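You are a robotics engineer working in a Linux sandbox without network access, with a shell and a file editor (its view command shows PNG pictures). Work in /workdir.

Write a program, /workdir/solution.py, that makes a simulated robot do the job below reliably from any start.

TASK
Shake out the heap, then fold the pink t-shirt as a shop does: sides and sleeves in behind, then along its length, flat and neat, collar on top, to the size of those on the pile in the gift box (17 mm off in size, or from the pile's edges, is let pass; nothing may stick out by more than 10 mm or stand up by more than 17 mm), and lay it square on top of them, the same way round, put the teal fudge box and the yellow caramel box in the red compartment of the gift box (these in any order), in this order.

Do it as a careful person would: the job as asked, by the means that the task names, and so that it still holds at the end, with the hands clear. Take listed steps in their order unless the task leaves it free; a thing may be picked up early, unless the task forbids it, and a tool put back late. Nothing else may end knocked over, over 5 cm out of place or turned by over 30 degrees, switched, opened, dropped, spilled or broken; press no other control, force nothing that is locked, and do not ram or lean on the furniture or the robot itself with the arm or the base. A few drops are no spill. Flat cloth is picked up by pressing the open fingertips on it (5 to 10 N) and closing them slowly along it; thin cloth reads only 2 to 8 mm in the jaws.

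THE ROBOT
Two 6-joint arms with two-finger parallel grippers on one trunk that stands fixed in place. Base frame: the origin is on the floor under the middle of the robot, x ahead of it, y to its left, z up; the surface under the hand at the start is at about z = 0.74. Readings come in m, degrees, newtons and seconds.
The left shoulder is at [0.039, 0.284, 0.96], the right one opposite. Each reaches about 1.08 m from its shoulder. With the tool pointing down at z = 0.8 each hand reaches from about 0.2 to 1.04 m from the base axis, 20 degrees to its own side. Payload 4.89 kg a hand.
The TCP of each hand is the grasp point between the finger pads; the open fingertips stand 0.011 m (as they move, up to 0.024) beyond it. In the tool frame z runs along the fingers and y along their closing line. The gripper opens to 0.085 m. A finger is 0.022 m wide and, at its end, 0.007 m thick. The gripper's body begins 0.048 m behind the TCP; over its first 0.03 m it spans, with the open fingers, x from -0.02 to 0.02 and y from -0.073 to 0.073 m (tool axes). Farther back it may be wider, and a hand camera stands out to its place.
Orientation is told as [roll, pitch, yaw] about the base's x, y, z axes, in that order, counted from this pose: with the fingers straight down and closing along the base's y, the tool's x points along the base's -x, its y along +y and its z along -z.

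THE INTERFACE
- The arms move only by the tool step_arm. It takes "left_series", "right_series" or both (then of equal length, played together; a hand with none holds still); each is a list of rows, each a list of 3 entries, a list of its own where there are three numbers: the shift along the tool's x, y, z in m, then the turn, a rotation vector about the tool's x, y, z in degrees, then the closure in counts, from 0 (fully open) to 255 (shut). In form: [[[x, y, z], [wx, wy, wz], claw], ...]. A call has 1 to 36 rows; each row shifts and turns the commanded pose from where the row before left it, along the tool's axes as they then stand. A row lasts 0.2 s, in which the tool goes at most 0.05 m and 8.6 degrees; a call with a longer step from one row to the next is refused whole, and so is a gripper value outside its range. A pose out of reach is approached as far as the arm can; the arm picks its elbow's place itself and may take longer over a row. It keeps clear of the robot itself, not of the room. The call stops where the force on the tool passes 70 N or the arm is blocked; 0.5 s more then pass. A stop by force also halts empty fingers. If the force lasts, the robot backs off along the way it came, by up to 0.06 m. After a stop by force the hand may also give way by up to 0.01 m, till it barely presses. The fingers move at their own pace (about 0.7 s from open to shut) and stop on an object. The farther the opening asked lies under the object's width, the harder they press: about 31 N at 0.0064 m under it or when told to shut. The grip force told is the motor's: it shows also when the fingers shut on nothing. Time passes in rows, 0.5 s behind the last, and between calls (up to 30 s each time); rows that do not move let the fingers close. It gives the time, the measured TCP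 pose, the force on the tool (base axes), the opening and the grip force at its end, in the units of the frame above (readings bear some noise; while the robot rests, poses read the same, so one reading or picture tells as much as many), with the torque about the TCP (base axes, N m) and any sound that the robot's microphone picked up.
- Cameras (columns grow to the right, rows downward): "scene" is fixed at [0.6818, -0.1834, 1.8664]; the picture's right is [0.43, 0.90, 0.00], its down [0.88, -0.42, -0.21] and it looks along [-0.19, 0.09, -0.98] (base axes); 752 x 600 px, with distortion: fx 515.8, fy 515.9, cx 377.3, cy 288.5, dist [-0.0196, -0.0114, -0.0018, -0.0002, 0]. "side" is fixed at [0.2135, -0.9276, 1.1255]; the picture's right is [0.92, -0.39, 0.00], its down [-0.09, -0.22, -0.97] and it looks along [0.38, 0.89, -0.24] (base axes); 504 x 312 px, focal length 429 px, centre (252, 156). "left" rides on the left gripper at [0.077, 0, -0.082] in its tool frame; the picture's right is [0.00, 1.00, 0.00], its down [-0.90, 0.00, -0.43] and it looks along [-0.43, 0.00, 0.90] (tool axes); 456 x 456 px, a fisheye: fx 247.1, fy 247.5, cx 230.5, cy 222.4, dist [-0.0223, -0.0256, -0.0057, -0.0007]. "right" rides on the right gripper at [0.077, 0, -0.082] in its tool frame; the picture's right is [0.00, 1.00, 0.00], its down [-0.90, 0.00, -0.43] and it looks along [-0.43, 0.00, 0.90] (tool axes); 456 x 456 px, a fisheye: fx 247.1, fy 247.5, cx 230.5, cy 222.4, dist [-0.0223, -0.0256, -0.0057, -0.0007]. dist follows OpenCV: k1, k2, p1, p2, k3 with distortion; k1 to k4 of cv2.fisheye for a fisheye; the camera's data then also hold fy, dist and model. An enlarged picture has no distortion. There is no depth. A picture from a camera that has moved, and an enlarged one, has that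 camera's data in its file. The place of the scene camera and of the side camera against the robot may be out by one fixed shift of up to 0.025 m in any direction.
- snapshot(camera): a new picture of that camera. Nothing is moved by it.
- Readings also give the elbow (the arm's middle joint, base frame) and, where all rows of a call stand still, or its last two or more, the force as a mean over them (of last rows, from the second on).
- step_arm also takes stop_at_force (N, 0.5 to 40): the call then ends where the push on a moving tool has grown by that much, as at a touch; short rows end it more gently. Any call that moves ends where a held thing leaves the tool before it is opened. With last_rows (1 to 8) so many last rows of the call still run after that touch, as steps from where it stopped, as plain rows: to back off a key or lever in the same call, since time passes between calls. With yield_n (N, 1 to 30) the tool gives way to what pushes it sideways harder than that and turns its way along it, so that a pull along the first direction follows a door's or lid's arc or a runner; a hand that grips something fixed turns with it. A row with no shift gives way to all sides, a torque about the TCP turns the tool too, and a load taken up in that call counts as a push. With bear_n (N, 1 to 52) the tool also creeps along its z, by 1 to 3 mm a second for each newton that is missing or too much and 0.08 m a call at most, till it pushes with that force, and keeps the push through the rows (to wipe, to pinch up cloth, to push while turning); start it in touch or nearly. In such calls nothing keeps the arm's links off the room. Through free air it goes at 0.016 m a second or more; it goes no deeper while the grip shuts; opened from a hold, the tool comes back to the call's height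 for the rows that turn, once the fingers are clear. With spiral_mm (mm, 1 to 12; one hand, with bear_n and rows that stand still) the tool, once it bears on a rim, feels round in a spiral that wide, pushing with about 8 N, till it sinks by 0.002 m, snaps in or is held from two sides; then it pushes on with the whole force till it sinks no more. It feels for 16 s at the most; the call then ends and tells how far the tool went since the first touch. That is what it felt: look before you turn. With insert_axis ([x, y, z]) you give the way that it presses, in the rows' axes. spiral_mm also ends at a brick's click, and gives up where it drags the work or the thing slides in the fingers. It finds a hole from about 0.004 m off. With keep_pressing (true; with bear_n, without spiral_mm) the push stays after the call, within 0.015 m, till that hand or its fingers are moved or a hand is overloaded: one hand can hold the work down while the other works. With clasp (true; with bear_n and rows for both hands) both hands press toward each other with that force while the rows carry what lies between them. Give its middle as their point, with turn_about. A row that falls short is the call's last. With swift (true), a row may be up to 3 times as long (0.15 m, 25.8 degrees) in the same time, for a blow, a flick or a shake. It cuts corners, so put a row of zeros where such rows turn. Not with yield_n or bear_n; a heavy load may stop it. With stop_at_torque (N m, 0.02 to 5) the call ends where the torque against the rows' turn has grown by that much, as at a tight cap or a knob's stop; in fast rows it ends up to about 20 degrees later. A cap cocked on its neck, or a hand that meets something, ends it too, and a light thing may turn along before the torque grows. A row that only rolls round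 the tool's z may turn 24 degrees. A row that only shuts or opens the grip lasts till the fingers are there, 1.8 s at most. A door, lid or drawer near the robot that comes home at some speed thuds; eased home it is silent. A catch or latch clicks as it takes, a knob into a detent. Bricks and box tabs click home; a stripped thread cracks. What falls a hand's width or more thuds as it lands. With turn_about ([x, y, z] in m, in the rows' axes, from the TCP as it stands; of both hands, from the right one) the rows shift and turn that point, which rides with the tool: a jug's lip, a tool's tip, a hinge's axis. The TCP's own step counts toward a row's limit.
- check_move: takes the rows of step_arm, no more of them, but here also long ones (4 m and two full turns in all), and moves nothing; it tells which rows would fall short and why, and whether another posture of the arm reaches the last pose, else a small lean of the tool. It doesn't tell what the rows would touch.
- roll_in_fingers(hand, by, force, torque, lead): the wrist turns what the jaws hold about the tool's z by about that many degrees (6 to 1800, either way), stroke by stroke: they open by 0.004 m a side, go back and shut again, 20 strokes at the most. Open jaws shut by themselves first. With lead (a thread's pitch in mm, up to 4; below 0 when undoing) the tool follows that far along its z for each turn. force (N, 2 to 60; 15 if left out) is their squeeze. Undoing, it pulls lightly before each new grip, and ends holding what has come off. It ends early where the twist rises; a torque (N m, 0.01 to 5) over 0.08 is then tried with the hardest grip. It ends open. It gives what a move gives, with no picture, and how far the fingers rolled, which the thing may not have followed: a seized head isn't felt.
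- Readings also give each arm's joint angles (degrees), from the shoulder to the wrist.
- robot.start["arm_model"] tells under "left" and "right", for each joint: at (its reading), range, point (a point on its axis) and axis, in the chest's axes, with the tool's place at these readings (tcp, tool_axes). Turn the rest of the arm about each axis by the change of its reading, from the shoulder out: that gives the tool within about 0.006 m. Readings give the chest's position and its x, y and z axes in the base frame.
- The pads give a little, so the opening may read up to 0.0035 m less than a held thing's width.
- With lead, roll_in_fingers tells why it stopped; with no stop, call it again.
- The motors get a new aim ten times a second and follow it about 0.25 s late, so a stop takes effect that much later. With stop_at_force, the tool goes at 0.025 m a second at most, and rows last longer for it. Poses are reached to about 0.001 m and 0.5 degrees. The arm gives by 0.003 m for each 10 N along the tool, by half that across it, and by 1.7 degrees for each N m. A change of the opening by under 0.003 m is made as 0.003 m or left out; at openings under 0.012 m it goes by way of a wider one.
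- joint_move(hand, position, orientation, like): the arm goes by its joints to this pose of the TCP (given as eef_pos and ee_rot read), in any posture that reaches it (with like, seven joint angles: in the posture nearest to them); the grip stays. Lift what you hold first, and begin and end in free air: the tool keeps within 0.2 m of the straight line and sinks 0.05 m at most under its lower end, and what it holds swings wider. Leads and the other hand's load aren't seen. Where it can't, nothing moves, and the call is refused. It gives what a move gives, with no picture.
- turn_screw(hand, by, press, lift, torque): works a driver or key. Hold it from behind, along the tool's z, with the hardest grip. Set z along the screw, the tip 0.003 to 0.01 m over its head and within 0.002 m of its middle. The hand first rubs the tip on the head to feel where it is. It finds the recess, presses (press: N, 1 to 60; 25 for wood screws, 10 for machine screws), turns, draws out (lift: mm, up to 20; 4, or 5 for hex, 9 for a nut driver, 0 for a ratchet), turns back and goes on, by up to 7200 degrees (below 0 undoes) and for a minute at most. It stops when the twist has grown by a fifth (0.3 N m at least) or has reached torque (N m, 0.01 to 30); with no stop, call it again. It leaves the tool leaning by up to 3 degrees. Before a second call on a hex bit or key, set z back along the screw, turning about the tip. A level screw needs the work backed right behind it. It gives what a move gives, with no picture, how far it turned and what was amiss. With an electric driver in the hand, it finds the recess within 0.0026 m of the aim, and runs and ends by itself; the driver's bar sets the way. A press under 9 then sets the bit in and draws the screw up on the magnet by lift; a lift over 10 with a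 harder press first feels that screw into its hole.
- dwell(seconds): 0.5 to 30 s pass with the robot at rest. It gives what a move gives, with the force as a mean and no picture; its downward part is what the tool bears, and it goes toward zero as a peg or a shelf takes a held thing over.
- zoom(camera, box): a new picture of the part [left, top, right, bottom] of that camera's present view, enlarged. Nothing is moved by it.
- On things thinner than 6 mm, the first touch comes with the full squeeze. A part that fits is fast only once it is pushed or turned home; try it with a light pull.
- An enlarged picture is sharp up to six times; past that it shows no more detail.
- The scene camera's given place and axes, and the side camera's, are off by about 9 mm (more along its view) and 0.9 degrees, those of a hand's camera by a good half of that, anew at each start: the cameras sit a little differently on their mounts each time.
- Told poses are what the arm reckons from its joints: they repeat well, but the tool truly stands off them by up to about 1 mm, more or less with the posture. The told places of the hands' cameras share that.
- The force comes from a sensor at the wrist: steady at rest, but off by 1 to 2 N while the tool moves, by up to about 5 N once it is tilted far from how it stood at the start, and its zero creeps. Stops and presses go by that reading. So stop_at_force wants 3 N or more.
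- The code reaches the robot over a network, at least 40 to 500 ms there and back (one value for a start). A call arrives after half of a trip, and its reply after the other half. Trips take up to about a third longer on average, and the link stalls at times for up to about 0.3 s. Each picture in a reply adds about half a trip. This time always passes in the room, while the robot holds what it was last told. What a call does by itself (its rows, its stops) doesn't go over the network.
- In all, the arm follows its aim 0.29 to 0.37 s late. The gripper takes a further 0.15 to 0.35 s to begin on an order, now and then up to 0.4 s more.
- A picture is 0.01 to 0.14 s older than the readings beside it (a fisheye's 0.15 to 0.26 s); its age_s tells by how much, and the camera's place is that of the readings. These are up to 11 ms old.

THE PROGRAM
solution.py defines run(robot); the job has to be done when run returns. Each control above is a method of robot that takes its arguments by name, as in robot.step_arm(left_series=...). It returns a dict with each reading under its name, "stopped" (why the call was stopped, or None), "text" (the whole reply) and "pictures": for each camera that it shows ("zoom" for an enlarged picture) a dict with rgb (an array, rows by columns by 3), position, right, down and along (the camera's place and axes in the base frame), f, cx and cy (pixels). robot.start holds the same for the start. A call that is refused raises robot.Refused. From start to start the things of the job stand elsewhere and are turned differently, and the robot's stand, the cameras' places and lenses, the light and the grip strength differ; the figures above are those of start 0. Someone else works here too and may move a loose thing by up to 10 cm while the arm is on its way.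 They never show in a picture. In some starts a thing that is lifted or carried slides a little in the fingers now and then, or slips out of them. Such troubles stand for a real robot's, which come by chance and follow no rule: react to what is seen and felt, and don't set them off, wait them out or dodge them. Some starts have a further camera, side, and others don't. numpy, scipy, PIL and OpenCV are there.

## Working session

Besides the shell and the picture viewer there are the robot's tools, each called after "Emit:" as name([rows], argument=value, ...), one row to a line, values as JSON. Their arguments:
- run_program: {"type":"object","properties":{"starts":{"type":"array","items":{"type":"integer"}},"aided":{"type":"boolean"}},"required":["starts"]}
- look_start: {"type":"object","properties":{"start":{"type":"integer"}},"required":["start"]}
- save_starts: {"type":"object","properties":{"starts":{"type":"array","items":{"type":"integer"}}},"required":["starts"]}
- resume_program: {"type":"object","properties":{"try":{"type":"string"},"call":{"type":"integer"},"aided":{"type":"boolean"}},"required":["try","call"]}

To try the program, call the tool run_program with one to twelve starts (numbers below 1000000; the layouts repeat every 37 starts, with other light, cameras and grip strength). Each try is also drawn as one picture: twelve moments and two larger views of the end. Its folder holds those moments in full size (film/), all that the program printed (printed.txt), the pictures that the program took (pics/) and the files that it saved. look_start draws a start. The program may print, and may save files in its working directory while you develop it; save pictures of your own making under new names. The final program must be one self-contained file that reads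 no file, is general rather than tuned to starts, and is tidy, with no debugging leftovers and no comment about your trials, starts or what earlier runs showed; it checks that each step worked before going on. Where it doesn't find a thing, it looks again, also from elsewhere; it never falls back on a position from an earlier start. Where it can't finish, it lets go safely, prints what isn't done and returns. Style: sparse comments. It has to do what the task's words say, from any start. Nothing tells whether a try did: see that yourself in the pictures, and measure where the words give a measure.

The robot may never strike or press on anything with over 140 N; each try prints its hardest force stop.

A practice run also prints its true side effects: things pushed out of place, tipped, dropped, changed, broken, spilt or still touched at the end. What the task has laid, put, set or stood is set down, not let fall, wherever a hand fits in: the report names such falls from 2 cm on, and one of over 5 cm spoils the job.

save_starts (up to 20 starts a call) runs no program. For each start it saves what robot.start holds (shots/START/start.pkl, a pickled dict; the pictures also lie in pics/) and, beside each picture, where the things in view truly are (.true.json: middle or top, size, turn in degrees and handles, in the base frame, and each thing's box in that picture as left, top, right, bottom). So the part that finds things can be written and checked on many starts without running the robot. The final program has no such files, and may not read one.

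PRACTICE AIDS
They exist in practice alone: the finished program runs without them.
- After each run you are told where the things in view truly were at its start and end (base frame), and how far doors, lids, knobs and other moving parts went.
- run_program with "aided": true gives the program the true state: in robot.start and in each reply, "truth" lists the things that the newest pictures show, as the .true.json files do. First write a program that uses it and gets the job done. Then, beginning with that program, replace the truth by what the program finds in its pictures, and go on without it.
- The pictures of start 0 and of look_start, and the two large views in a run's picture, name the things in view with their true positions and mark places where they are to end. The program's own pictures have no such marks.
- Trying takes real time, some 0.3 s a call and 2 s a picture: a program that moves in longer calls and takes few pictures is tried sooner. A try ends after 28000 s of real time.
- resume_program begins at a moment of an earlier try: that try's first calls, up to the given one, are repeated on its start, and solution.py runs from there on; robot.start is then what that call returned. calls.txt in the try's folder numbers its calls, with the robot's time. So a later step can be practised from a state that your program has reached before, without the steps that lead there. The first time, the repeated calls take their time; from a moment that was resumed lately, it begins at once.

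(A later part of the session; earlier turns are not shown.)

View /workdir/dev/m0.jpg

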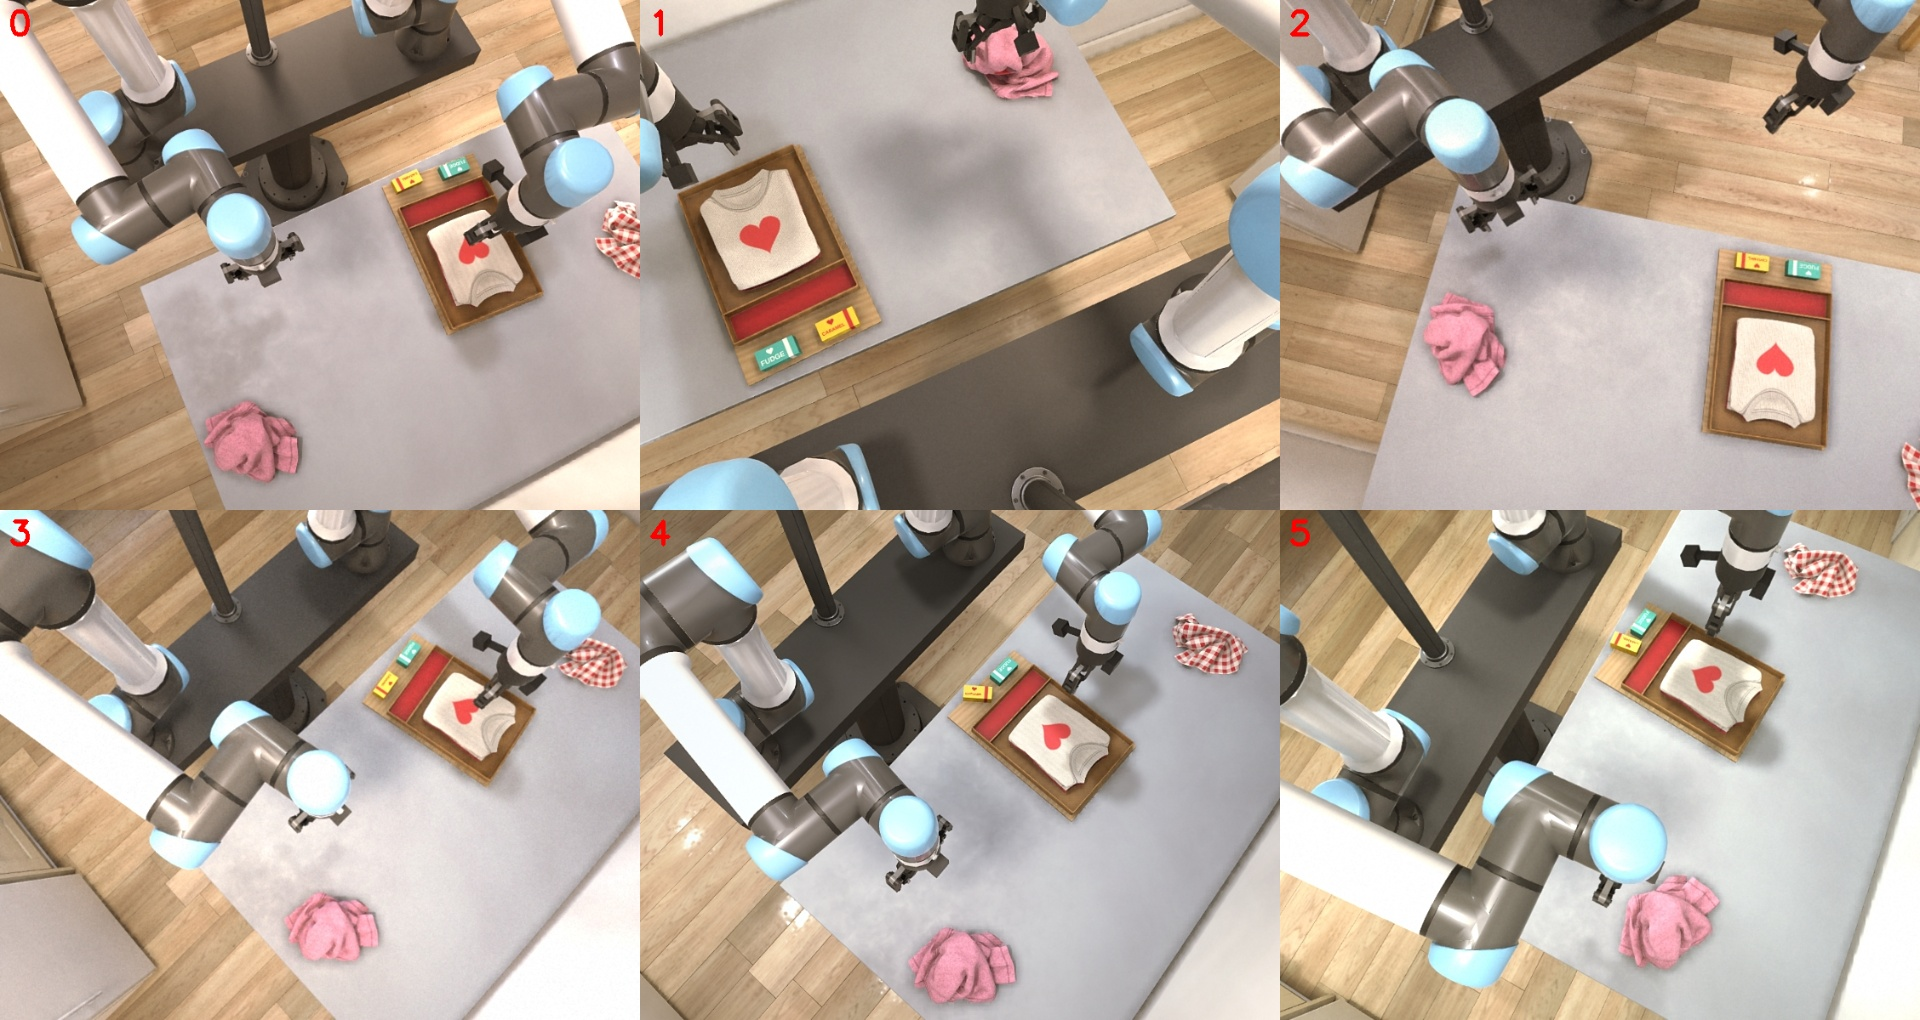

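View /workdir/dev/m6.jpg

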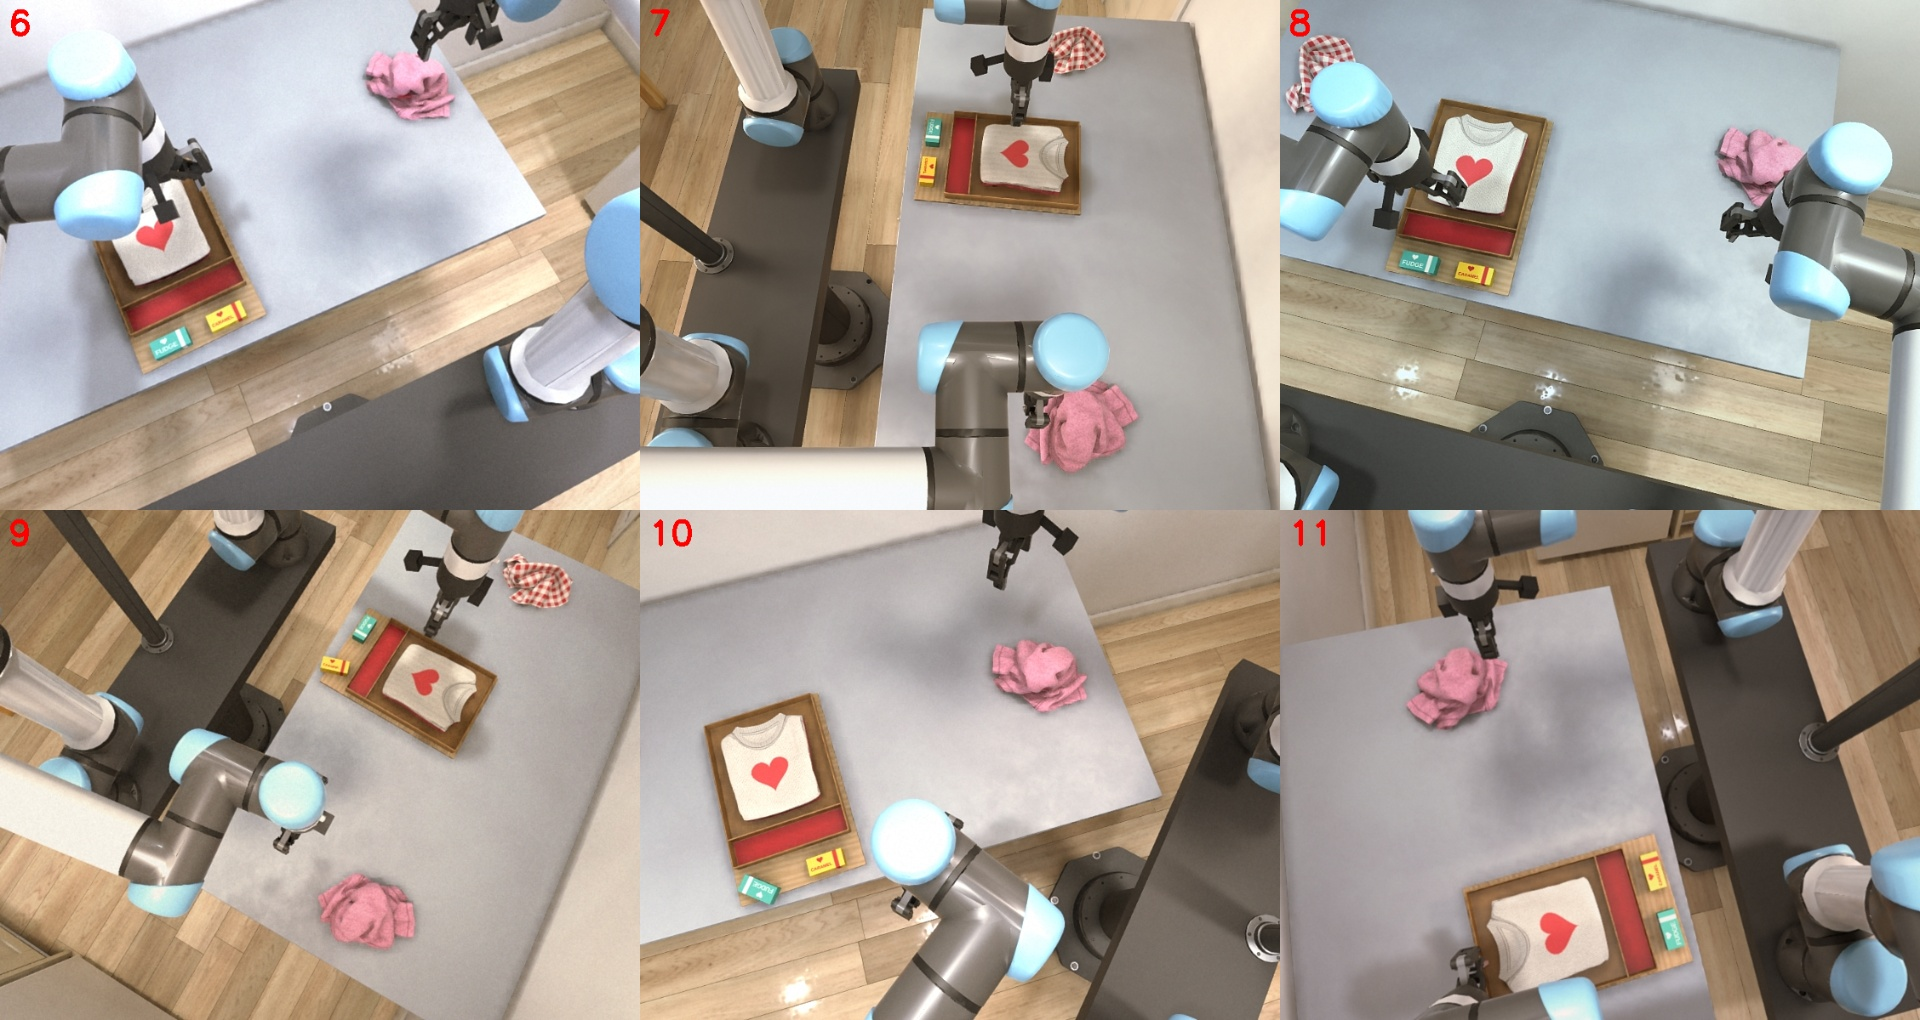

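View /workdir/dev/m12.jpg

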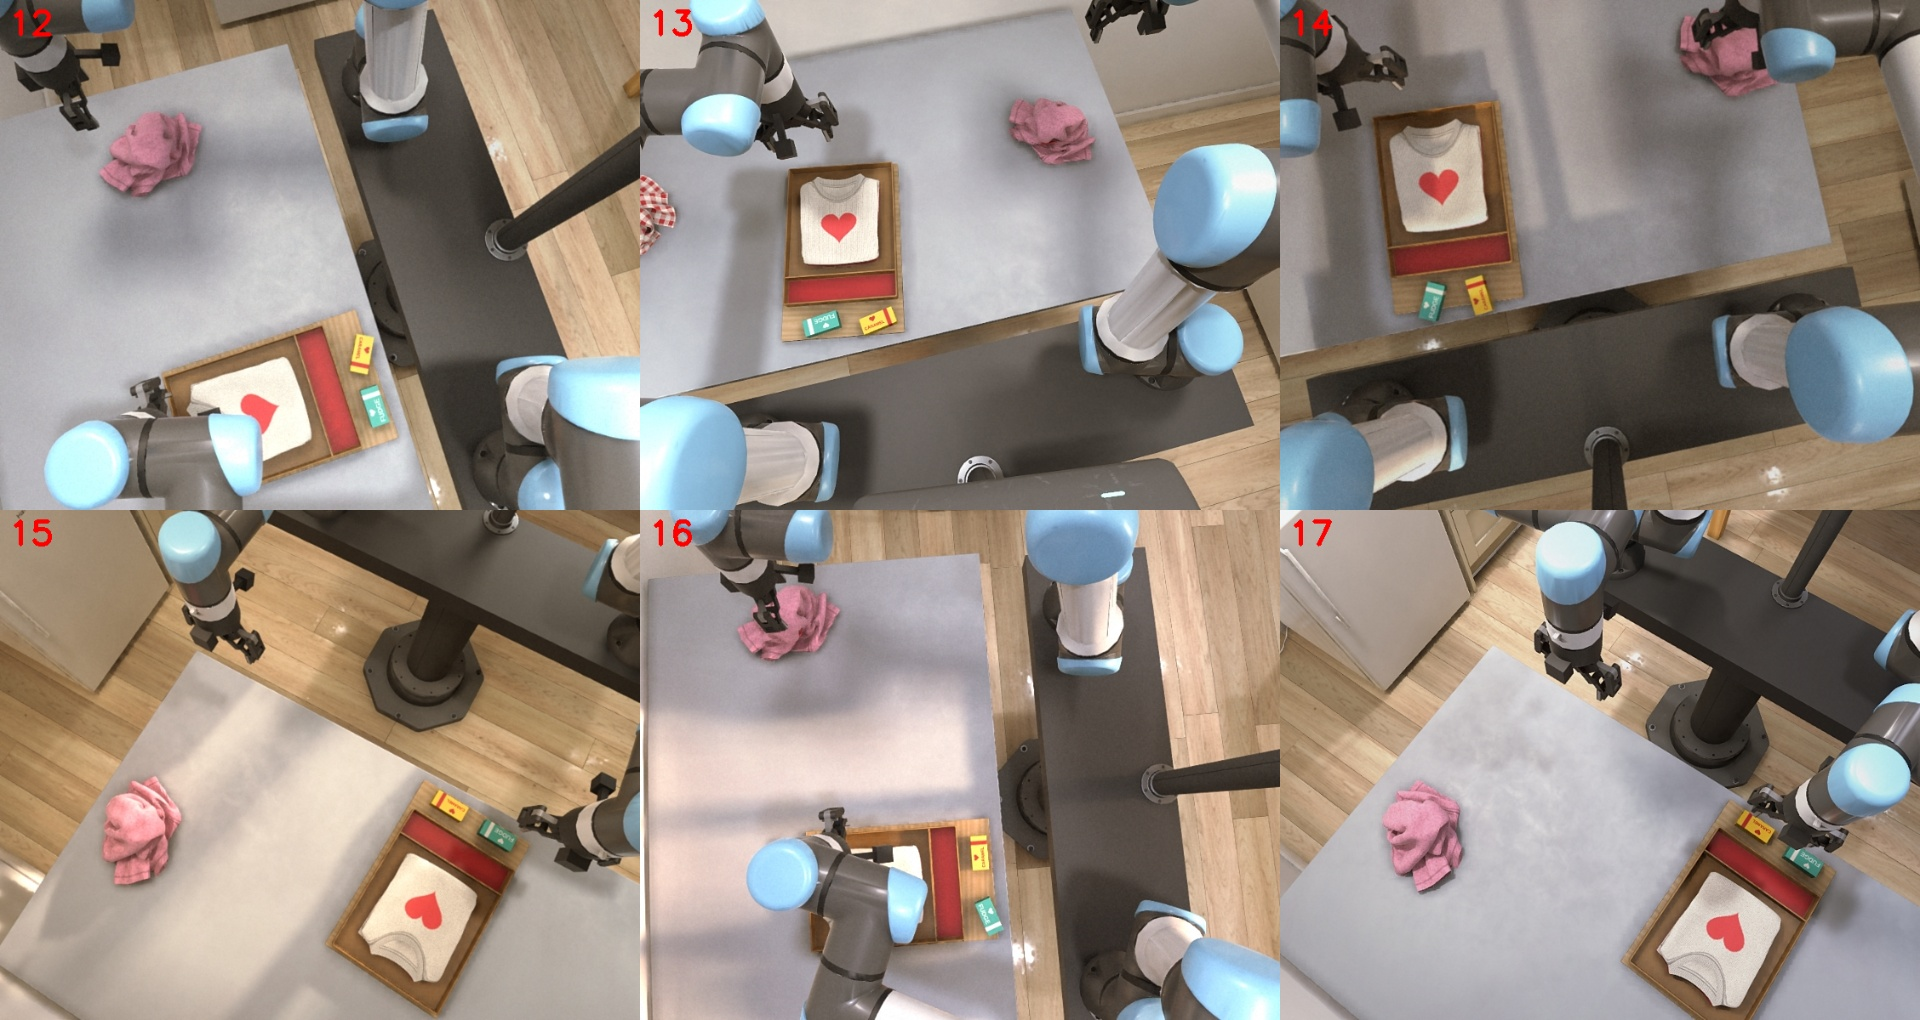

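```bash
cd /workdir; python3 -c "
import json,pickle
for i in range(20):
    t=json.load(open(f'shots/{i}/pics/000_scene.true.json'))
    s=pickle.load(open(f'shots/{i}/start.pkl','rb'))
    print(i, list(s['pictures']), s['pictures']['scene']['position'], s['pictures']['scene']['f'], s['chest position'], s['left_eef_pos'], s['right_eef_pos'])
    for th in t['things']:
        print('   ',th['name'],th.get('centre',th.get('top')),th.get('size'),th.get('yaw'), th.get('foot_top_z',''))
" | head -120
```

```text
0 ['scene', 'right', 'left', 'side'] [ 0.6818 -0.1834  1.8664] 515.8 [-0.0, 0.0, 0.9601] [0.641, 0.1964, 1.0757] [0.5186, -0.2127, 1.0523]
    pink t-shirt [0.827, -0.43, 0.772] None None 
    teal fudge box [0.43, 0.329, 0.76] [0.075, 0.036, 0.024] -94.0 [0.748, 0.772]
    red compartment of the gift box [0.505, 0.264, 0.752] [0.242, 0.056] -94.0 
    yellow caramel box [0.409, 0.198, 0.76] [0.075, 0.036, 0.024] -90.0 [0.748, 0.772]
    folded white t-shirt [0.668, 0.252, 0.783] [0.189, 0.229, 0.021] -93.0 [0.773, 0.794]
    folded red t-shirt [0.674, 0.249, 0.762] [0.189, 0.229, 0.021] -94.0 [0.75, 0.774]
    brown gift box [0.641, 0.255, 0.762] [0.25, 0.335, 0.028] -94.0 [0.748, 0.776]
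    present board [0.608, 0.257, 0.744] [0.27, 0.42, 0.008] -94.0 [0.74, 0.748]
1 ['scene', 'right', 'left', 'side'] [0.0962 0.0969 1.7854] 644.8 [-0.0001, 0.0001, 0.96] [0.5488, 0.266, 1.081] [0.578, -0.2133, 1.0448]
    pink t-shirt [0.726, -0.335, 0.772] None None 
    teal fudge box [0.318, 0.33, 0.76] [0.075, 0.036, 0.024] -87.0 [0.748, 0.772]
    red compartment of the gift box [0.399, 0.274, 0.752] [0.242, 0.056] -87.0 
    yellow caramel box [0.324, 0.21, 0.76] [0.075, 0.036, 0.024] -87.0 [0.748, 0.772]
    folded white t-shirt [0.562, 0.281, 0.783] [0.189, 0.229, 0.021] -87.0 [0.773, 0.794]
    folded red t-shirt [0.571, 0.285, 0.762] [0.189, 0.229, 0.021] -87.0 [0.75, 0.774]
    brown gift box [0.535, 0.281, 0.762] [0.25, 0.335, 0.028] -87.0 [0.748, 0.776]
    present board [0.503, 0.279, 0.744] [0.27, 0.42, 0.008] -87.0 [0.74, 0.748]
2 ['scene', 'right', 'left', 'side'] [ 0.8302 -0.2058  1.8492] 546.1 [0.0, 0.0, 0.96] [0.6562, 0.308, 1.1044] [0.526, -0.1939, 1.0636]
    pink t-shirt [0.613, -0.433, 0.772] None None 
    teal fudge box [0.905, 0.309, 0.76] [0.075, 0.036, 0.024] -132.0 [0.748, 0.772]
    red compartment of the gift box [0.923, 0.212, 0.752] [0.242, 0.056] -132.0 
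    yellow caramel box [0.825, 0.22, 0.76] [0.075, 0.036, 0.024] -132.0 [0.748, 0.772]
3 ['scene', 'right', 'left', 'side'] [ 0.5877 -0.243   1.8319] 461.1 [0.0, 0.0, 0.96] [0.6031, 0.2244, 1.0275] [0.5213, -0.2054, 1.0696]
    pink t-shirt [0.744, -0.4, 0.772] None None 
    teal fudge box [0.373, 0.288, 0.76] [0.075, 0.036, 0.024] -81.0 [0.748, 0.772]
    red compartment of the gift box [0.46, 0.241, 0.752] [0.242, 0.056] -81.0 
    yellow caramel box [0.392, 0.169, 0.76] [0.075, 0.036, 0.024] -81.0 [0.748, 0.772]
    folded white t-shirt [0.621, 0.266, 0.783] [0.189, 0.229, 0.021] -80.0 [0.773, 0.794]
    folded red t-shirt [0.629, 0.273, 0.762] [0.189, 0.229, 0.021] -81.0 [0.75, 0.774]
    brown gift box [0.594, 0.263, 0.762] [0.25, 0.335, 0.028] -81.0 [0.748, 0.776]
    present board [0.562, 0.258, 0.744] [0.27, 0.42, 0.008] -81.0 [0.74, 0.748]
4 ['scene', 'right', 'left', 'side'] [ 0.759  -0.4414  2.1132] 664.8 [-0.0001, 0.0, 0.9601] [0.5881, 0.157, 1.0419] [0.5885, -0.3609, 1.0971]
    pink t-shirt [0.765, -0.458, 0.772] None None 
    teal fudge box [0.378, 0.185, 0.76] [0.075, 0.036, 0.024] -92.0 [0.748, 0.772]
    red compartment of the gift box [0.454, 0.121, 0.752] [0.242, 0.056] -92.0 
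    yellow caramel box [0.366, 0.088, 0.76] [0.075, 0.036, 0.024] 36.0 [0.748, 0.772]
    folded white t-shirt [0.617, 0.113, 0.783] [0.189, 0.229, 0.021] -92.0 [0.773, 0.794]
    folded red t-shirt [0.623, 0.111, 0.762] [0.189, 0.229, 0.021] -93.0 [0.75, 0.774]
    brown gift box [0.59, 0.115, 0.762] [0.25, 0.335, 0.028] -92.0 [0.748, 0.776]
    present board [0.557, 0.117, 0.744] [0.27, 0.42, 0.008] -92.0 [0.74, 0.748]
5 ['scene', 'right', 'left', 'side'] [ 0.5283 -0.3248  1.779 ] 513.5 [-0.0, -0.0001, 0.9599] [0.5189, 0.2118, 1.0843] [0.5479, -0.268, 1.0611]
    pink t-shirt [0.696, -0.32, 0.772] None None 
    teal fudge box [0.335, 0.329, 0.76] [0.075, 0.036, 0.024] -97.0 [0.748, 0.772]
    red compartment of the gift box [0.406, 0.26, 0.752] [0.242, 0.056] -97.0 
    yellow caramel box [0.32, 0.254, 0.76] [0.075, 0.036, 0.024] -177.0 [0.748, 0.772]
    folded white t-shirt [0.567, 0.239, 0.783] [0.189, 0.229, 0.021] -97.0 [0.773, 0.794]
    folded red t-shirt [0.573, 0.233, 0.762] [0.189, 0.229, 0.021] -98.0 [0.75, 0.774]
    brown gift box [0.541, 0.243, 0.762] [0.25, 0.335, 0.028] -97.0 [0.748, 0.776]
    present board [0.508, 0.247, 0.744] [0.27, 0.42, 0.008] -97.0 [0.74, 0.748]
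6 ['scene', 'right', 'left', 'side'] [0.1306 0.0671 1.7962] 605.7 [-0.0001, 0.0002, 0.9599] [0.5459, 0.1281, 1.1003] [0.6329, -0.398, 1.0822]
    pink t-shirt [0.786, -0.467, 0.772] None None 
    teal fudge box [0.423, 0.257, 0.76] [0.075, 0.036, 0.024] -87.0 [0.748, 0.772]
    red compartment of the gift box [0.505, 0.201, 0.752] [0.242, 0.056] -87.0 
    yellow caramel box [0.429, 0.137, 0.76] [0.075, 0.036, 0.024] -87.0 [0.748, 0.772]
    folded white t-shirt [0.668, 0.208, 0.783] [0.189, 0.229, 0.021] -87.0 [0.773, 0.794]
    brown gift box [0.64, 0.208, 0.762] [0.25, 0.335, 0.028] -87.0 [0.748, 0.776]
    folded red t-shirt [0.676, 0.211, 0.762] [0.189, 0.229, 0.021] -87.0 [0.75, 0.774]
    present board [0.608, 0.206, 0.744] [0.27, 0.42, 0.008] -87.0 [0.74, 0.748]
7 ['scene', 'right', 'left', 'side'] [ 0.498  -0.3528  1.787 ] 544.7 [0.0, -0.0001, 0.9601] [0.571, 0.2864, 1.0227] [0.5953, -0.2561, 1.0378]
    pink t-shirt [0.742, -0.312, 0.772] None None 
    teal fudge box [0.383, 0.39, 0.76] [0.075, 0.036, 0.024] -93.0 [0.748, 0.772]
    red compartment of the gift box [0.459, 0.327, 0.752] [0.242, 0.056] -93.0 
    yellow caramel box [0.378, 0.27, 0.76] [0.075, 0.036, 0.024] -93.0 [0.748, 0.772]
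    folded white t-shirt [0.622, 0.318, 0.783] [0.189, 0.229, 0.021] -92.0 [0.773, 0.794]
    folded red t-shirt [0.628, 0.317, 0.762] [0.189, 0.229, 0.021] -93.0 [0.75, 0.774]
    brown gift box [0.595, 0.321, 0.762] [0.25, 0.335, 0.028] -93.0 [0.748, 0.776]
    present board [0.562, 0.322, 0.744] [0.27, 0.42, 0.008] -93.0 [0.74, 0.748]
8 ['scene', 'right', 'left', 'side'] [ 0.2818 -0.1273  1.8217] 605.0 [0.0, 0.0001, 0.9602] [0.5256, 0.1946, 1.0372] [0.562, -0.3363, 1.0659]
    pink t-shirt [0.854, -0.403, 0.772] None None 
    teal fudge box [0.463, 0.277, 0.76] [0.075, 0.036, 0.024] -88.0 [0.748, 0.772]
    red compartment of the gift box [0.543, 0.219, 0.752] [0.242, 0.056] -88.0 
    yellow caramel box [0.467, 0.157, 0.76] [0.075, 0.036, 0.024] -88.0 [0.748, 0.772]
    folded white t-shirt [0.706, 0.223, 0.783] [0.189, 0.229, 0.021] -88.0 [0.773, 0.794]
    present board [0.647, 0.222, 0.744] [0.27, 0.42, 0.008] -88.0 [0.74, 0.748]
    brown gift box [0.679, 0.223, 0.762] [0.25, 0.335, 0.028] -88.0 [0.748, 0.776]
    folded red t-shirt [0.715, 0.225, 0.762] [0.189, 0.229, 0.021] -89.0 [0.75, 0.774]
9 ['scene', 'right', 'left', 'side'] [ 0.5422 -0.2828  1.8049] 486.4 [-0.0, -0.0001, 0.9601] [0.5537, 0.2232, 1.1055] [0.5077, -0.2372, 1.0566]
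    pink t-shirt [0.735, -0.347, 0.772] None None 
    teal fudge box [0.382, 0.319, 0.76] [0.075, 0.036, 0.024] -93.0 [0.748, 0.772]
    red compartment of the gift box [0.457, 0.255, 0.752] [0.242, 0.056] -93.0 
    yellow caramel box [0.364, 0.178, 0.76] [0.075, 0.036, 0.024] 16.0 [0.748, 0.772]
    folded white t-shirt [0.62, 0.245, 0.783] [0.189, 0.229, 0.021] -93.0 [0.773, 0.794]
    folded red t-shirt [0.626, 0.243, 0.762] [0.189, 0.229, 0.021] -93.0 [0.75, 0.774]
    brown gift box [0.593, 0.247, 0.762] [0.25, 0.335, 0.028] -93.0 [0.748, 0.776]
    present board [0.561, 0.249, 0.744] [0.27, 0.42, 0.008] -93.0 [0.74, 0.748]
10 ['scene', 'right', 'left', 'side'] [0.4609 0.2578 1.8528] 599.3 [0.0001, 0.0, 0.9601] [0.5183, 0.2145, 1.0967] [0.6551, -0.2984, 1.1029]
    pink t-shirt [0.557, -0.312, 0.772] None None 
    teal fudge box [0.841, 0.407, 0.76] [0.075, 0.036, 0.024] 8.0 [0.748, 0.772]
    red compartment of the gift box [0.848, 0.286, 0.752] [0.242, 0.056] -132.0 
    yellow caramel box [0.749, 0.293, 0.76] [0.075, 0.036, 0.024] -132.0 [0.748, 0.772]
11 ['scene', 'right', 'left', 'side'] [0.4498 0.2002 1.8265] 598.9 [0.0001, -0.0, 0.96] [0.6257, 0.3062, 1.1073] [0.5403, -0.2604, 1.0607]
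    pink t-shirt [0.659, -0.303, 0.772] None None 
    teal fudge box [0.317, 0.307, 0.76] [0.075, 0.036, 0.024] -86.0 [0.748, 0.772]
    red compartment of the gift box [0.399, 0.253, 0.752] [0.242, 0.056] -86.0 
    yellow caramel box [0.325, 0.188, 0.76] [0.075, 0.036, 0.024] -86.0 [0.748, 0.772]
    folded white t-shirt [0.562, 0.262, 0.783] [0.189, 0.229, 0.021] -86.0 [0.773, 0.794]
    folded red t-shirt [0.57, 0.266, 0.762] [0.189, 0.229, 0.021] -87.0 [0.75, 0.774]
    brown gift box [0.535, 0.262, 0.762] [0.25, 0.335, 0.028] -86.0 [0.748, 0.776]
    present board [0.502, 0.26, 0.744] [0.27, 0.42, 0.008] -86.0 [0.74, 0.748]
12 ['scene', 'right', 'left', 'side'] [0.3472 0.0985 1.857 ] 621.7 [-0.0, 0.0001, 0.9601] [0.5835, 0.1536, 1.0551] [0.6063, -0.4008, 1.0374]
    pink t-shirt [0.575, -0.413, 0.772] None None 
    teal fudge box [0.271, 0.239, 0.76] [0.075, 0.036, 0.024] -88.0 [0.748, 0.772]
    red compartment of the gift box [0.351, 0.181, 0.752] [0.242, 0.056] -88.0 
    yellow caramel box [0.264, 0.135, 0.76] [0.075, 0.036, 0.024] 62.0 [0.748, 0.772]
    folded white t-shirt [0.514, 0.184, 0.783] [0.189, 0.229, 0.021] -88.0 [0.773, 0.794]
    folded red t-shirt [0.522, 0.186, 0.762] [0.189, 0.229, 0.021] -89.0 [0.75, 0.774]
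    brown gift box [0.487, 0.185, 0.762] [0.25, 0.335, 0.028] -88.0 [0.748, 0.776]
    present board [0.454, 0.184, 0.744] [0.27, 0.42, 0.008] -88.0 [0.74, 0.748]
13 ['scene', 'right', 'left', 'side'] [5.1300e-02 1.0000e-04 1.8132e+00] 563.6 [0.0, -0.0002, 0.96] [0.5321, 0.175, 1.092] [0.6314, -0.4342, 1.0917]
    pink t-shirt [0.647, -0.37, 0.772] None None 
    teal fudge box [0.289, 0.261, 0.76] [0.075, 0.036, 0.024] 96.0 [0.748, 0.772]
    red compartment of the gift box [0.359, 0.208, 0.752] [0.242, 0.056] -99.0 
    yellow caramel box [0.267, 0.14, 0.76] [0.075, 0.036, 0.024] -80.0 [0.748, 0.772]
    folded white t-shirt [0.52, 0.182, 0.783] [0.189, 0.229, 0.021] -98.0 [0.773, 0.794]
    folded red t-shirt [0.526, 0.175, 0.762] [0.189, 0.229, 0.021] -99.0 [0.75, 0.774]
    brown gift box [0.494, 0.187, 0.762] [0.25, 0.335, 0.028] -99.0 [0.748, 0.776]
    present board [0.462, 0.192, 0.744] [0.27, 0.42, 0.008] -99.0 [0.74, 0.748]
14 ['scene', 'right', 'left', 'side'] [ 0.2326 -0.0573  1.8698] 635.1 [0.0, 0.0001, 0.9599] [0.599, 0.2338, 1.0645] [0.5826, -0.3434, 1.0216]
    pink t-shirt [0.652, -0.422, 0.772] None None 
```

```bash
cd /workdir; python3 -c "
import json,pickle
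for i in range(20):
    t=json.load(open(f'shots/{i}/pics/000_scene.true.json'))
    for th in t['things']:
        if 'pink' in th['name']: print(i,{k:v for k,v in th.items() if k not in ('name','box')})
names=set()
for i in range(20):
  for c in ['scene','left','right','side']:
    try: t=json.load(open(f'shots/{i}/pics/000_{c}.true.json'))
    except Exception as e: print(i,c,'none'); continue
    for th in t['things']: names.add((th['name'],str(th.get('size'))))
print(names)
for i in range(14,20):
    t=json.load(open(f'shots/{i}/pics/000_scene.true.json'))
    for th in t['things']:
        print(i,'   ',th['name'],th.get('centre',th.get('top')),th.get('size'),th.get('yaw'), th.get('foot_top_z',''))
"; python3 -c "
import cv2, numpy as np
ims=[cv2.resize(cv2.imread(f'/workdir/shots/{i}/pics/000_side.png'),None,fx=1.3,fy=1.3) for i in (0,1,2,3,10,13)]
cv2.imwrite('/workdir/dev/side.jpg',np.vstack([np.hstack(ims[:3]),np.hstack(ims[3:])]))
"
```

```text
0 {'centre': [0.827, -0.43, 0.772], 'corners': [[0.738, -0.514, 0.743], [0.79, -0.537, 0.744], [0.938, -0.367, 0.748], [0.858, -0.326, 0.742]], 'top_z': 0.851, 'own_corners': [[0.842, -0.508, 0.741], [0.825, -0.437, 0.741], [0.919, -0.368, 0.741], [0.758, -0.495, 0.741]], 'lies_open': 0.21, 'neck': [0.839, -0.344, 0.745]}
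1 {'centre': [0.726, -0.335, 0.772], 'corners': [[0.615, -0.384, 0.743], [0.656, -0.423, 0.744], [0.852, -0.313, 0.748], [0.79, -0.247, 0.742]], 'top_z': 0.851, 'own_corners': [[0.715, -0.414, 0.741], [0.722, -0.341, 0.741], [0.833, -0.307, 0.741], [0.64, -0.373, 0.741]], 'lies_open': 0.21, 'neck': [0.766, -0.258, 0.745]}
2 {'centre': [0.613, -0.433, 0.772], 'corners': [[0.492, -0.415, 0.743], [0.507, -0.47, 0.744], [0.731, -0.48, 0.748], [0.714, -0.392, 0.742]], 'top_z': 0.851, 'own_corners': [[0.562, -0.493, 0.741], [0.606, -0.435, 0.741], [0.719, -0.466, 0.741], [0.52, -0.419, 0.741]], 'lies_open': 0.21, 'neck': [0.688, -0.388, 0.745]}
3 {'centre': [0.744, -0.4, 0.772], 'corners': [[0.647, -0.474, 0.743], [0.696, -0.503, 0.744], [0.86, -0.349, 0.748], [0.784, -0.3, 0.742]], 'top_z': 0.851, 'own_corners': [[0.751, -0.479, 0.741], [0.74, -0.407, 0.741], [0.841, -0.348, 0.741], [0.668, -0.458, 0.741]], 'lies_open': 0.2, 'neck': [0.764, -0.316, 0.745]}
4 {'centre': [0.765, -0.458, 0.772], 'corners': [[0.666, -0.53, 0.743], [0.715, -0.56, 0.744], [0.882, -0.409, 0.748], [0.807, -0.358, 0.742]], 'top_z': 0.851, 'own_corners': [[0.77, -0.537, 0.741], [0.761, -0.465, 0.741], [0.863, -0.407, 0.741], [0.688, -0.514, 0.741]], 'lies_open': 0.21, 'neck': [0.786, -0.374, 0.745]}
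5 {'centre': [0.696, -0.32, 0.772], 'corners': [[0.631, -0.423, 0.743], [0.687, -0.432, 0.744], [0.788, -0.231, 0.748], [0.7, -0.211, 0.742]], 'top_z': 0.851, 'own_corners': [[0.73, -0.391, 0.741], [0.695, -0.327, 0.741], [0.769, -0.237, 0.741], [0.646, -0.399, 0.741]], 'lies_open': 0.21, 'neck': [0.686, -0.234, 0.745]}
6 {'centre': [0.786, -0.467, 0.772], 'corners': [[0.675, -0.518, 0.743], [0.717, -0.557, 0.744], [0.911, -0.443, 0.748], [0.849, -0.378, 0.742]], 'top_z': 0.851, 'own_corners': [[0.776, -0.546, 0.741], [0.782, -0.473, 0.741], [0.893, -0.438, 0.741], [0.7, -0.506, 0.741]], 'lies_open': 0.2, 'neck': [0.825, -0.389, 0.745]}
7 {'centre': [0.742, -0.312, 0.772], 'corners': [[0.627, -0.354, 0.743], [0.666, -0.396, 0.744], [0.868, -0.296, 0.748], [0.81, -0.227, 0.742]], 'top_z': 0.851, 'own_corners': [[0.726, -0.389, 0.741], [0.737, -0.317, 0.741], [0.85, -0.29, 0.741], [0.653, -0.345, 0.741]], 'lies_open': 0.21, 'neck': [0.785, -0.237, 0.745]}
8 {'centre': [0.854, -0.403, 0.772], 'corners': [[0.79, -0.507, 0.743], [0.847, -0.515, 0.744], [0.944, -0.313, 0.748], [0.856, -0.294, 0.742]], 'top_z': 0.851, 'own_corners': [[0.889, -0.474, 0.741], [0.854, -0.41, 0.741], [0.926, -0.319, 0.741], [0.805, -0.483, 0.741]], 'lies_open': 0.2, 'neck': [0.843, -0.316, 0.745]}
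9 {'centre': [0.735, -0.347, 0.772], 'corners': [[0.616, -0.374, 0.743], [0.649, -0.42, 0.744], [0.862, -0.348, 0.748], [0.813, -0.272, 0.742]], 'top_z': 0.851, 'own_corners': [[0.708, -0.422, 0.741], [0.729, -0.352, 0.741], [0.845, -0.339, 0.741], [0.642, -0.368, 0.741]], 'lies_open': 0.21, 'neck': [0.788, -0.278, 0.745]}
10 {'centre': [0.557, -0.312, 0.772], 'corners': [[0.435, -0.316, 0.743], [0.459, -0.368, 0.744], [0.681, -0.338, 0.748], [0.648, -0.254, 0.742]], 'top_z': 0.851, 'own_corners': [[0.517, -0.381, 0.741], [0.55, -0.316, 0.741], [0.666, -0.326, 0.741], [0.462, -0.315, 0.741]], 'lies_open': 0.21, 'neck': [0.622, -0.255, 0.745]}
11 {'centre': [0.659, -0.303, 0.772], 'corners': [[0.544, -0.344, 0.743], [0.582, -0.386, 0.744], [0.785, -0.289, 0.748], [0.728, -0.219, 0.742]], 'top_z': 0.851, 'own_corners': [[0.642, -0.38, 0.741], [0.654, -0.308, 0.741], [0.767, -0.282, 0.741], [0.57, -0.334, 0.741]], 'lies_open': 0.21, 'neck': [0.704, -0.228, 0.745]}
12 {'centre': [0.575, -0.413, 0.772], 'corners': [[0.458, -0.449, 0.743], [0.495, -0.493, 0.744], [0.702, -0.405, 0.748], [0.648, -0.333, 0.742]], 'top_z': 0.851, 'own_corners': [[0.554, -0.49, 0.741], [0.57, -0.418, 0.741], [0.684, -0.397, 0.741], [0.485, -0.441, 0.741]], 'lies_open': 0.21, 'neck': [0.623, -0.341, 0.745]}
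13 {'centre': [0.647, -0.37, 0.772], 'corners': [[0.553, -0.446, 0.743], [0.603, -0.473, 0.744], [0.762, -0.315, 0.748], [0.686, -0.268, 0.742]], 'top_z': 0.851, 'own_corners': [[0.657, -0.448, 0.741], [0.644, -0.377, 0.741], [0.743, -0.314, 0.741], [0.574, -0.429, 0.741]], 'lies_open': 0.2, 'neck': [0.665, -0.285, 0.745]}
14 {'centre': [0.652, -0.422, 0.772], 'corners': [[0.573, -0.515, 0.743], [0.627, -0.532, 0.744], [0.755, -0.347, 0.748], [0.671, -0.315, 0.742]], 'top_z': 0.851, 'own_corners': [[0.676, -0.498, 0.741], [0.65, -0.43, 0.741], [0.736, -0.35, 0.741], [0.591, -0.494, 0.741]], 'lies_open': 0.21, 'neck': [0.654, -0.335, 0.745]}
15 {'centre': [0.993, -0.368, 0.772], 'corners': [[0.878, -0.409, 0.743], [0.916, -0.451, 0.744], [1.119, -0.354, 0.748], [1.062, -0.284, 0.742]], 'top_z': 0.851, 'own_corners': [[0.976, -0.445, 0.741], [0.988, -0.373, 0.741], [1.101, -0.347, 0.741], [0.904, -0.4, 0.741]], 'lies_open': 0.21, 'neck': [1.037, -0.293, 0.745]}
16 {'centre': [0.73, -0.449, 0.772], 'corners': [[0.612, -0.477, 0.743], [0.645, -0.523, 0.744], [0.858, -0.449, 0.748], [0.809, -0.373, 0.742]], 'top_z': 0.851, 'own_corners': [[0.705, -0.524, 0.741], [0.725, -0.454, 0.741], [0.84, -0.44, 0.741], [0.639, -0.471, 0.741]], 'lies_open': 0.21, 'neck': [0.783, -0.38, 0.745]}
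17 {'centre': [0.871, -0.382, 0.772], 'corners': [[0.788, -0.471, 0.743], [0.842, -0.491, 0.744], [0.977, -0.312, 0.748], [0.895, -0.276, 0.742]], 'top_z': 0.851, 'own_corners': [[0.892, -0.459, 0.741], [0.869, -0.389, 0.741], [0.958, -0.314, 0.741], [0.807, -0.451, 0.741]], 'lies_open': 0.21, 'neck': [0.877, -0.295, 0.745]}
18 {'centre': [0.756, -0.368, 0.772], 'corners': [[0.67, -0.454, 0.743], [0.723, -0.476, 0.744], [0.864, -0.301, 0.748], [0.783, -0.262, 0.742]], 'top_z': 0.851, 'own_corners': [[0.774, -0.445, 0.741], [0.754, -0.375, 0.741], [0.845, -0.302, 0.741], [0.69, -0.435, 0.741]], 'lies_open': 0.2, 'neck': [0.764, -0.281, 0.745]}
19 {'centre': [0.718, -0.335, 0.772], 'corners': [[0.649, -0.436, 0.743], [0.704, -0.447, 0.744], [0.813, -0.251, 0.748], [0.726, -0.227, 0.742]], 'top_z': 0.851, 'own_corners': [[0.749, -0.408, 0.741], [0.717, -0.343, 0.741], [0.794, -0.256, 0.741], [0.664, -0.413, 0.741]], 'lies_open': 0.21, 'neck': [0.711, -0.249, 0.745]}
{('folded red t-shirt', '[0.189, 0.229, 0.021]'), ('pink t-shirt', 'None'), ('brown gift box', '[0.25, 0.335, 0.028]'), ('yellow caramel box', '[0.075, 0.036, 0.024]'), ('teal fudge box', '[0.075, 0.036, 0.024]'), ('red compartment of the gift box', '[0.242, 0.056]'), ('present board', '[0.27, 0.42, 0.008]'), ('folded white t-shirt', '[0.189, 0.229, 0.021]')}
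14     pink t-shirt [0.652, -0.422, 0.772] None None 
14     teal fudge box [0.265, 0.289, 0.76] [0.075, 0.036, 0.024] -26.0 [0.748, 0.772]
14     red compartment of the gift box [0.351, 0.235, 0.752] [0.242, 0.056] -94.0 
14     yellow caramel box [0.258, 0.193, 0.76] [0.075, 0.036, 0.024] 6.0 [0.748, 0.772]
14     folded white t-shirt [0.513, 0.222, 0.783] [0.189, 0.229, 0.021] -94.0 [0.773, 0.794]
14     folded red t-shirt [0.519, 0.219, 0.762] [0.189, 0.229, 0.021] -94.0 [0.75, 0.774]
14     brown gift box [0.487, 0.225, 0.762] [0.25, 0.335, 0.028] -94.0 [0.748, 0.776]
14     present board [0.454, 0.228, 0.744] [0.27, 0.42, 0.008] -94.0 [0.74, 0.748]
15     pink t-shirt [0.993, -0.368, 0.772] None None 
15     teal fudge box [0.626, 0.322, 0.76] [0.075, 0.036, 0.024] -94.0 [0.748, 0.772]
15     red compartment of the gift box [0.701, 0.257, 0.752] [0.242, 0.056] -94.0 
15     yellow caramel box [0.618, 0.202, 0.76] [0.075, 0.036, 0.024] -94.0 [0.748, 0.772]
15     present board [0.804, 0.25, 0.744] [0.27, 0.42, 0.008] -94.0 [0.74, 0.748]
15     folded white t-shirt [0.863, 0.245, 0.783] [0.189, 0.229, 0.021] -93.0 [0.773, 0.794]
15     brown gift box [0.836, 0.248, 0.762] [0.25, 0.335, 0.028] -94.0 [0.748, 0.776]
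15     folded red t-shirt [0.869, 0.243, 0.762] [0.189, 0.229, 0.021] -94.0 [0.75, 0.774]
16     pink t-shirt [0.73, -0.449, 0.772] None None 
16     teal fudge box [0.313, 0.26, 0.76] [0.075, 0.036, 0.024] 109.0 [0.748, 0.772]
16     red compartment of the gift box [0.401, 0.18, 0.752] [0.242, 0.056] -90.0 
16     yellow caramel box [0.323, 0.12, 0.76] [0.075, 0.036, 0.024] -90.0 [0.748, 0.772]
16     folded white t-shirt [0.565, 0.179, 0.783] [0.189, 0.229, 0.021] -90.0 [0.773, 0.794]
16     folded red t-shirt [0.571, 0.179, 0.762] [0.189, 0.229, 0.021] -90.0 [0.75, 0.774]
16     brown gift box [0.537, 0.18, 0.762] [0.25, 0.335, 0.028] -90.0 [0.748, 0.776]
16     present board [0.505, 0.18, 0.744] [0.27, 0.42, 0.008] -90.0 [0.74, 0.748]
17     pink t-shirt [0.871, -0.382, 0.772] None None 
17     teal fudge box [0.472, 0.328, 0.76] [0.075, 0.036, 0.024] -93.0 [0.748, 0.772]
17     red compartment of the gift box [0.548, 0.264, 0.752] [0.242, 0.056] -93.0 
17     yellow caramel box [0.467, 0.208, 0.76] [0.075, 0.036, 0.024] -93.0 [0.748, 0.772]
17     folded white t-shirt [0.711, 0.255, 0.783] [0.189, 0.229, 0.021] -92.0 [0.773, 0.794]
17     present board [0.651, 0.259, 0.744] [0.27, 0.42, 0.008] -93.0 [0.74, 0.748]
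17     brown gift box [0.684, 0.258, 0.762] [0.25, 0.335, 0.028] -93.0 [0.748, 0.776]
17     folded red t-shirt [0.717, 0.253, 0.762] [0.189, 0.229, 0.021] -93.0 [0.75, 0.774]
18     pink t-shirt [0.756, -0.368, 0.772] None None 
18     teal fudge box [0.376, 0.347, 0.76] [0.075, 0.036, 0.024] -94.0 [0.748, 0.772]
18     red compartment of the gift box [0.45, 0.282, 0.752] [0.242, 0.056] -94.0 
18     yellow caramel box [0.367, 0.228, 0.76] [0.075, 0.036, 0.024] -94.0 [0.748, 0.772]
18     folded white t-shirt [0.612, 0.269, 0.783] [0.189, 0.229, 0.021] -94.0 [0.773, 0.794]
18     folded red t-shirt [0.618, 0.266, 0.762] [0.189, 0.229, 0.021] -95.0 [0.75, 0.774]
18     brown gift box [0.585, 0.272, 0.762] [0.25, 0.335, 0.028] -94.0 [0.748, 0.776]
18     present board [0.553, 0.274, 0.744] [0.27, 0.42, 0.008] -94.0 [0.74, 0.748]
19     pink t-shirt [0.718, -0.335, 0.772] None None 
19     teal fudge box [0.331, 0.388, 0.76] [0.075, 0.036, 0.024] -96.0 [0.748, 0.772]
19     red compartment of the gift box [0.403, 0.321, 0.752] [0.242, 0.056] -96.0 
19     yellow caramel box [0.318, 0.269, 0.76] [0.075, 0.036, 0.024] -96.0 [0.748, 0.772]
19     folded white t-shirt [0.565, 0.303, 0.783] [0.189, 0.229, 0.021] -95.0 [0.773, 0.794]
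19     folded red t-shirt [0.57, 0.298, 0.762] [0.189, 0.229, 0.021] -96.0 [0.75, 0.774]
19     brown gift box [0.538, 0.307, 0.762] [0.25, 0.335, 0.028] -96.0 [0.748, 0.776]
19     present board [0.505, 0.31, 0.744] [0.27, 0.42, 0.008] -96.0 [0.74, 0.748]
```

Emit:
look_start(start=2)

```text
time: 0.0
left_eef_pos: [0.6562, 0.308, 1.1044]
left_ee_rot: [0.0, 0.0, 0.0]
left_ft_force: [0.0, 0.0, 0.0]
left_moment: [0.0, 0.0, 0.0]
left_opening: 0.0852
left_grasp_force: 0.0
left_joint angles: [-2.1, 13.7, 0.0, 80.2, 93.8, 90.0, -2.1]
left_elbow: [0.1609, 0.417, 1.3729]
right_eef_pos: [0.526, -0.1939, 1.0636]
right_ee_rot: [0.0, 0.0, 0.0]
right_ft_force: [0.0, 0.0, 0.0]
right_moment: [0.0, 0.0, 0.0]
right_opening: 0.0852
right_grasp_force: 0.0
right_joint angles: [10.9, 2.2, 0.0, 99.4, 101.7, 90.0, 10.9]
right_elbow: [0.0749, -0.4099, 1.3851]
chest position: [0.0, 0.0, 0.96]
chest axes: [[1.0, -0.0002, 0.0], [0.0002, 1.0, 0.0], [0.0, 0.0, 1.0]]
pictures: runs/002_start2/pics/000_scene.png, runs/002_start2/pics/000_right.png, runs/002_start2/pics/000_left.png, runs/002_start2/pics/000_side.png
```

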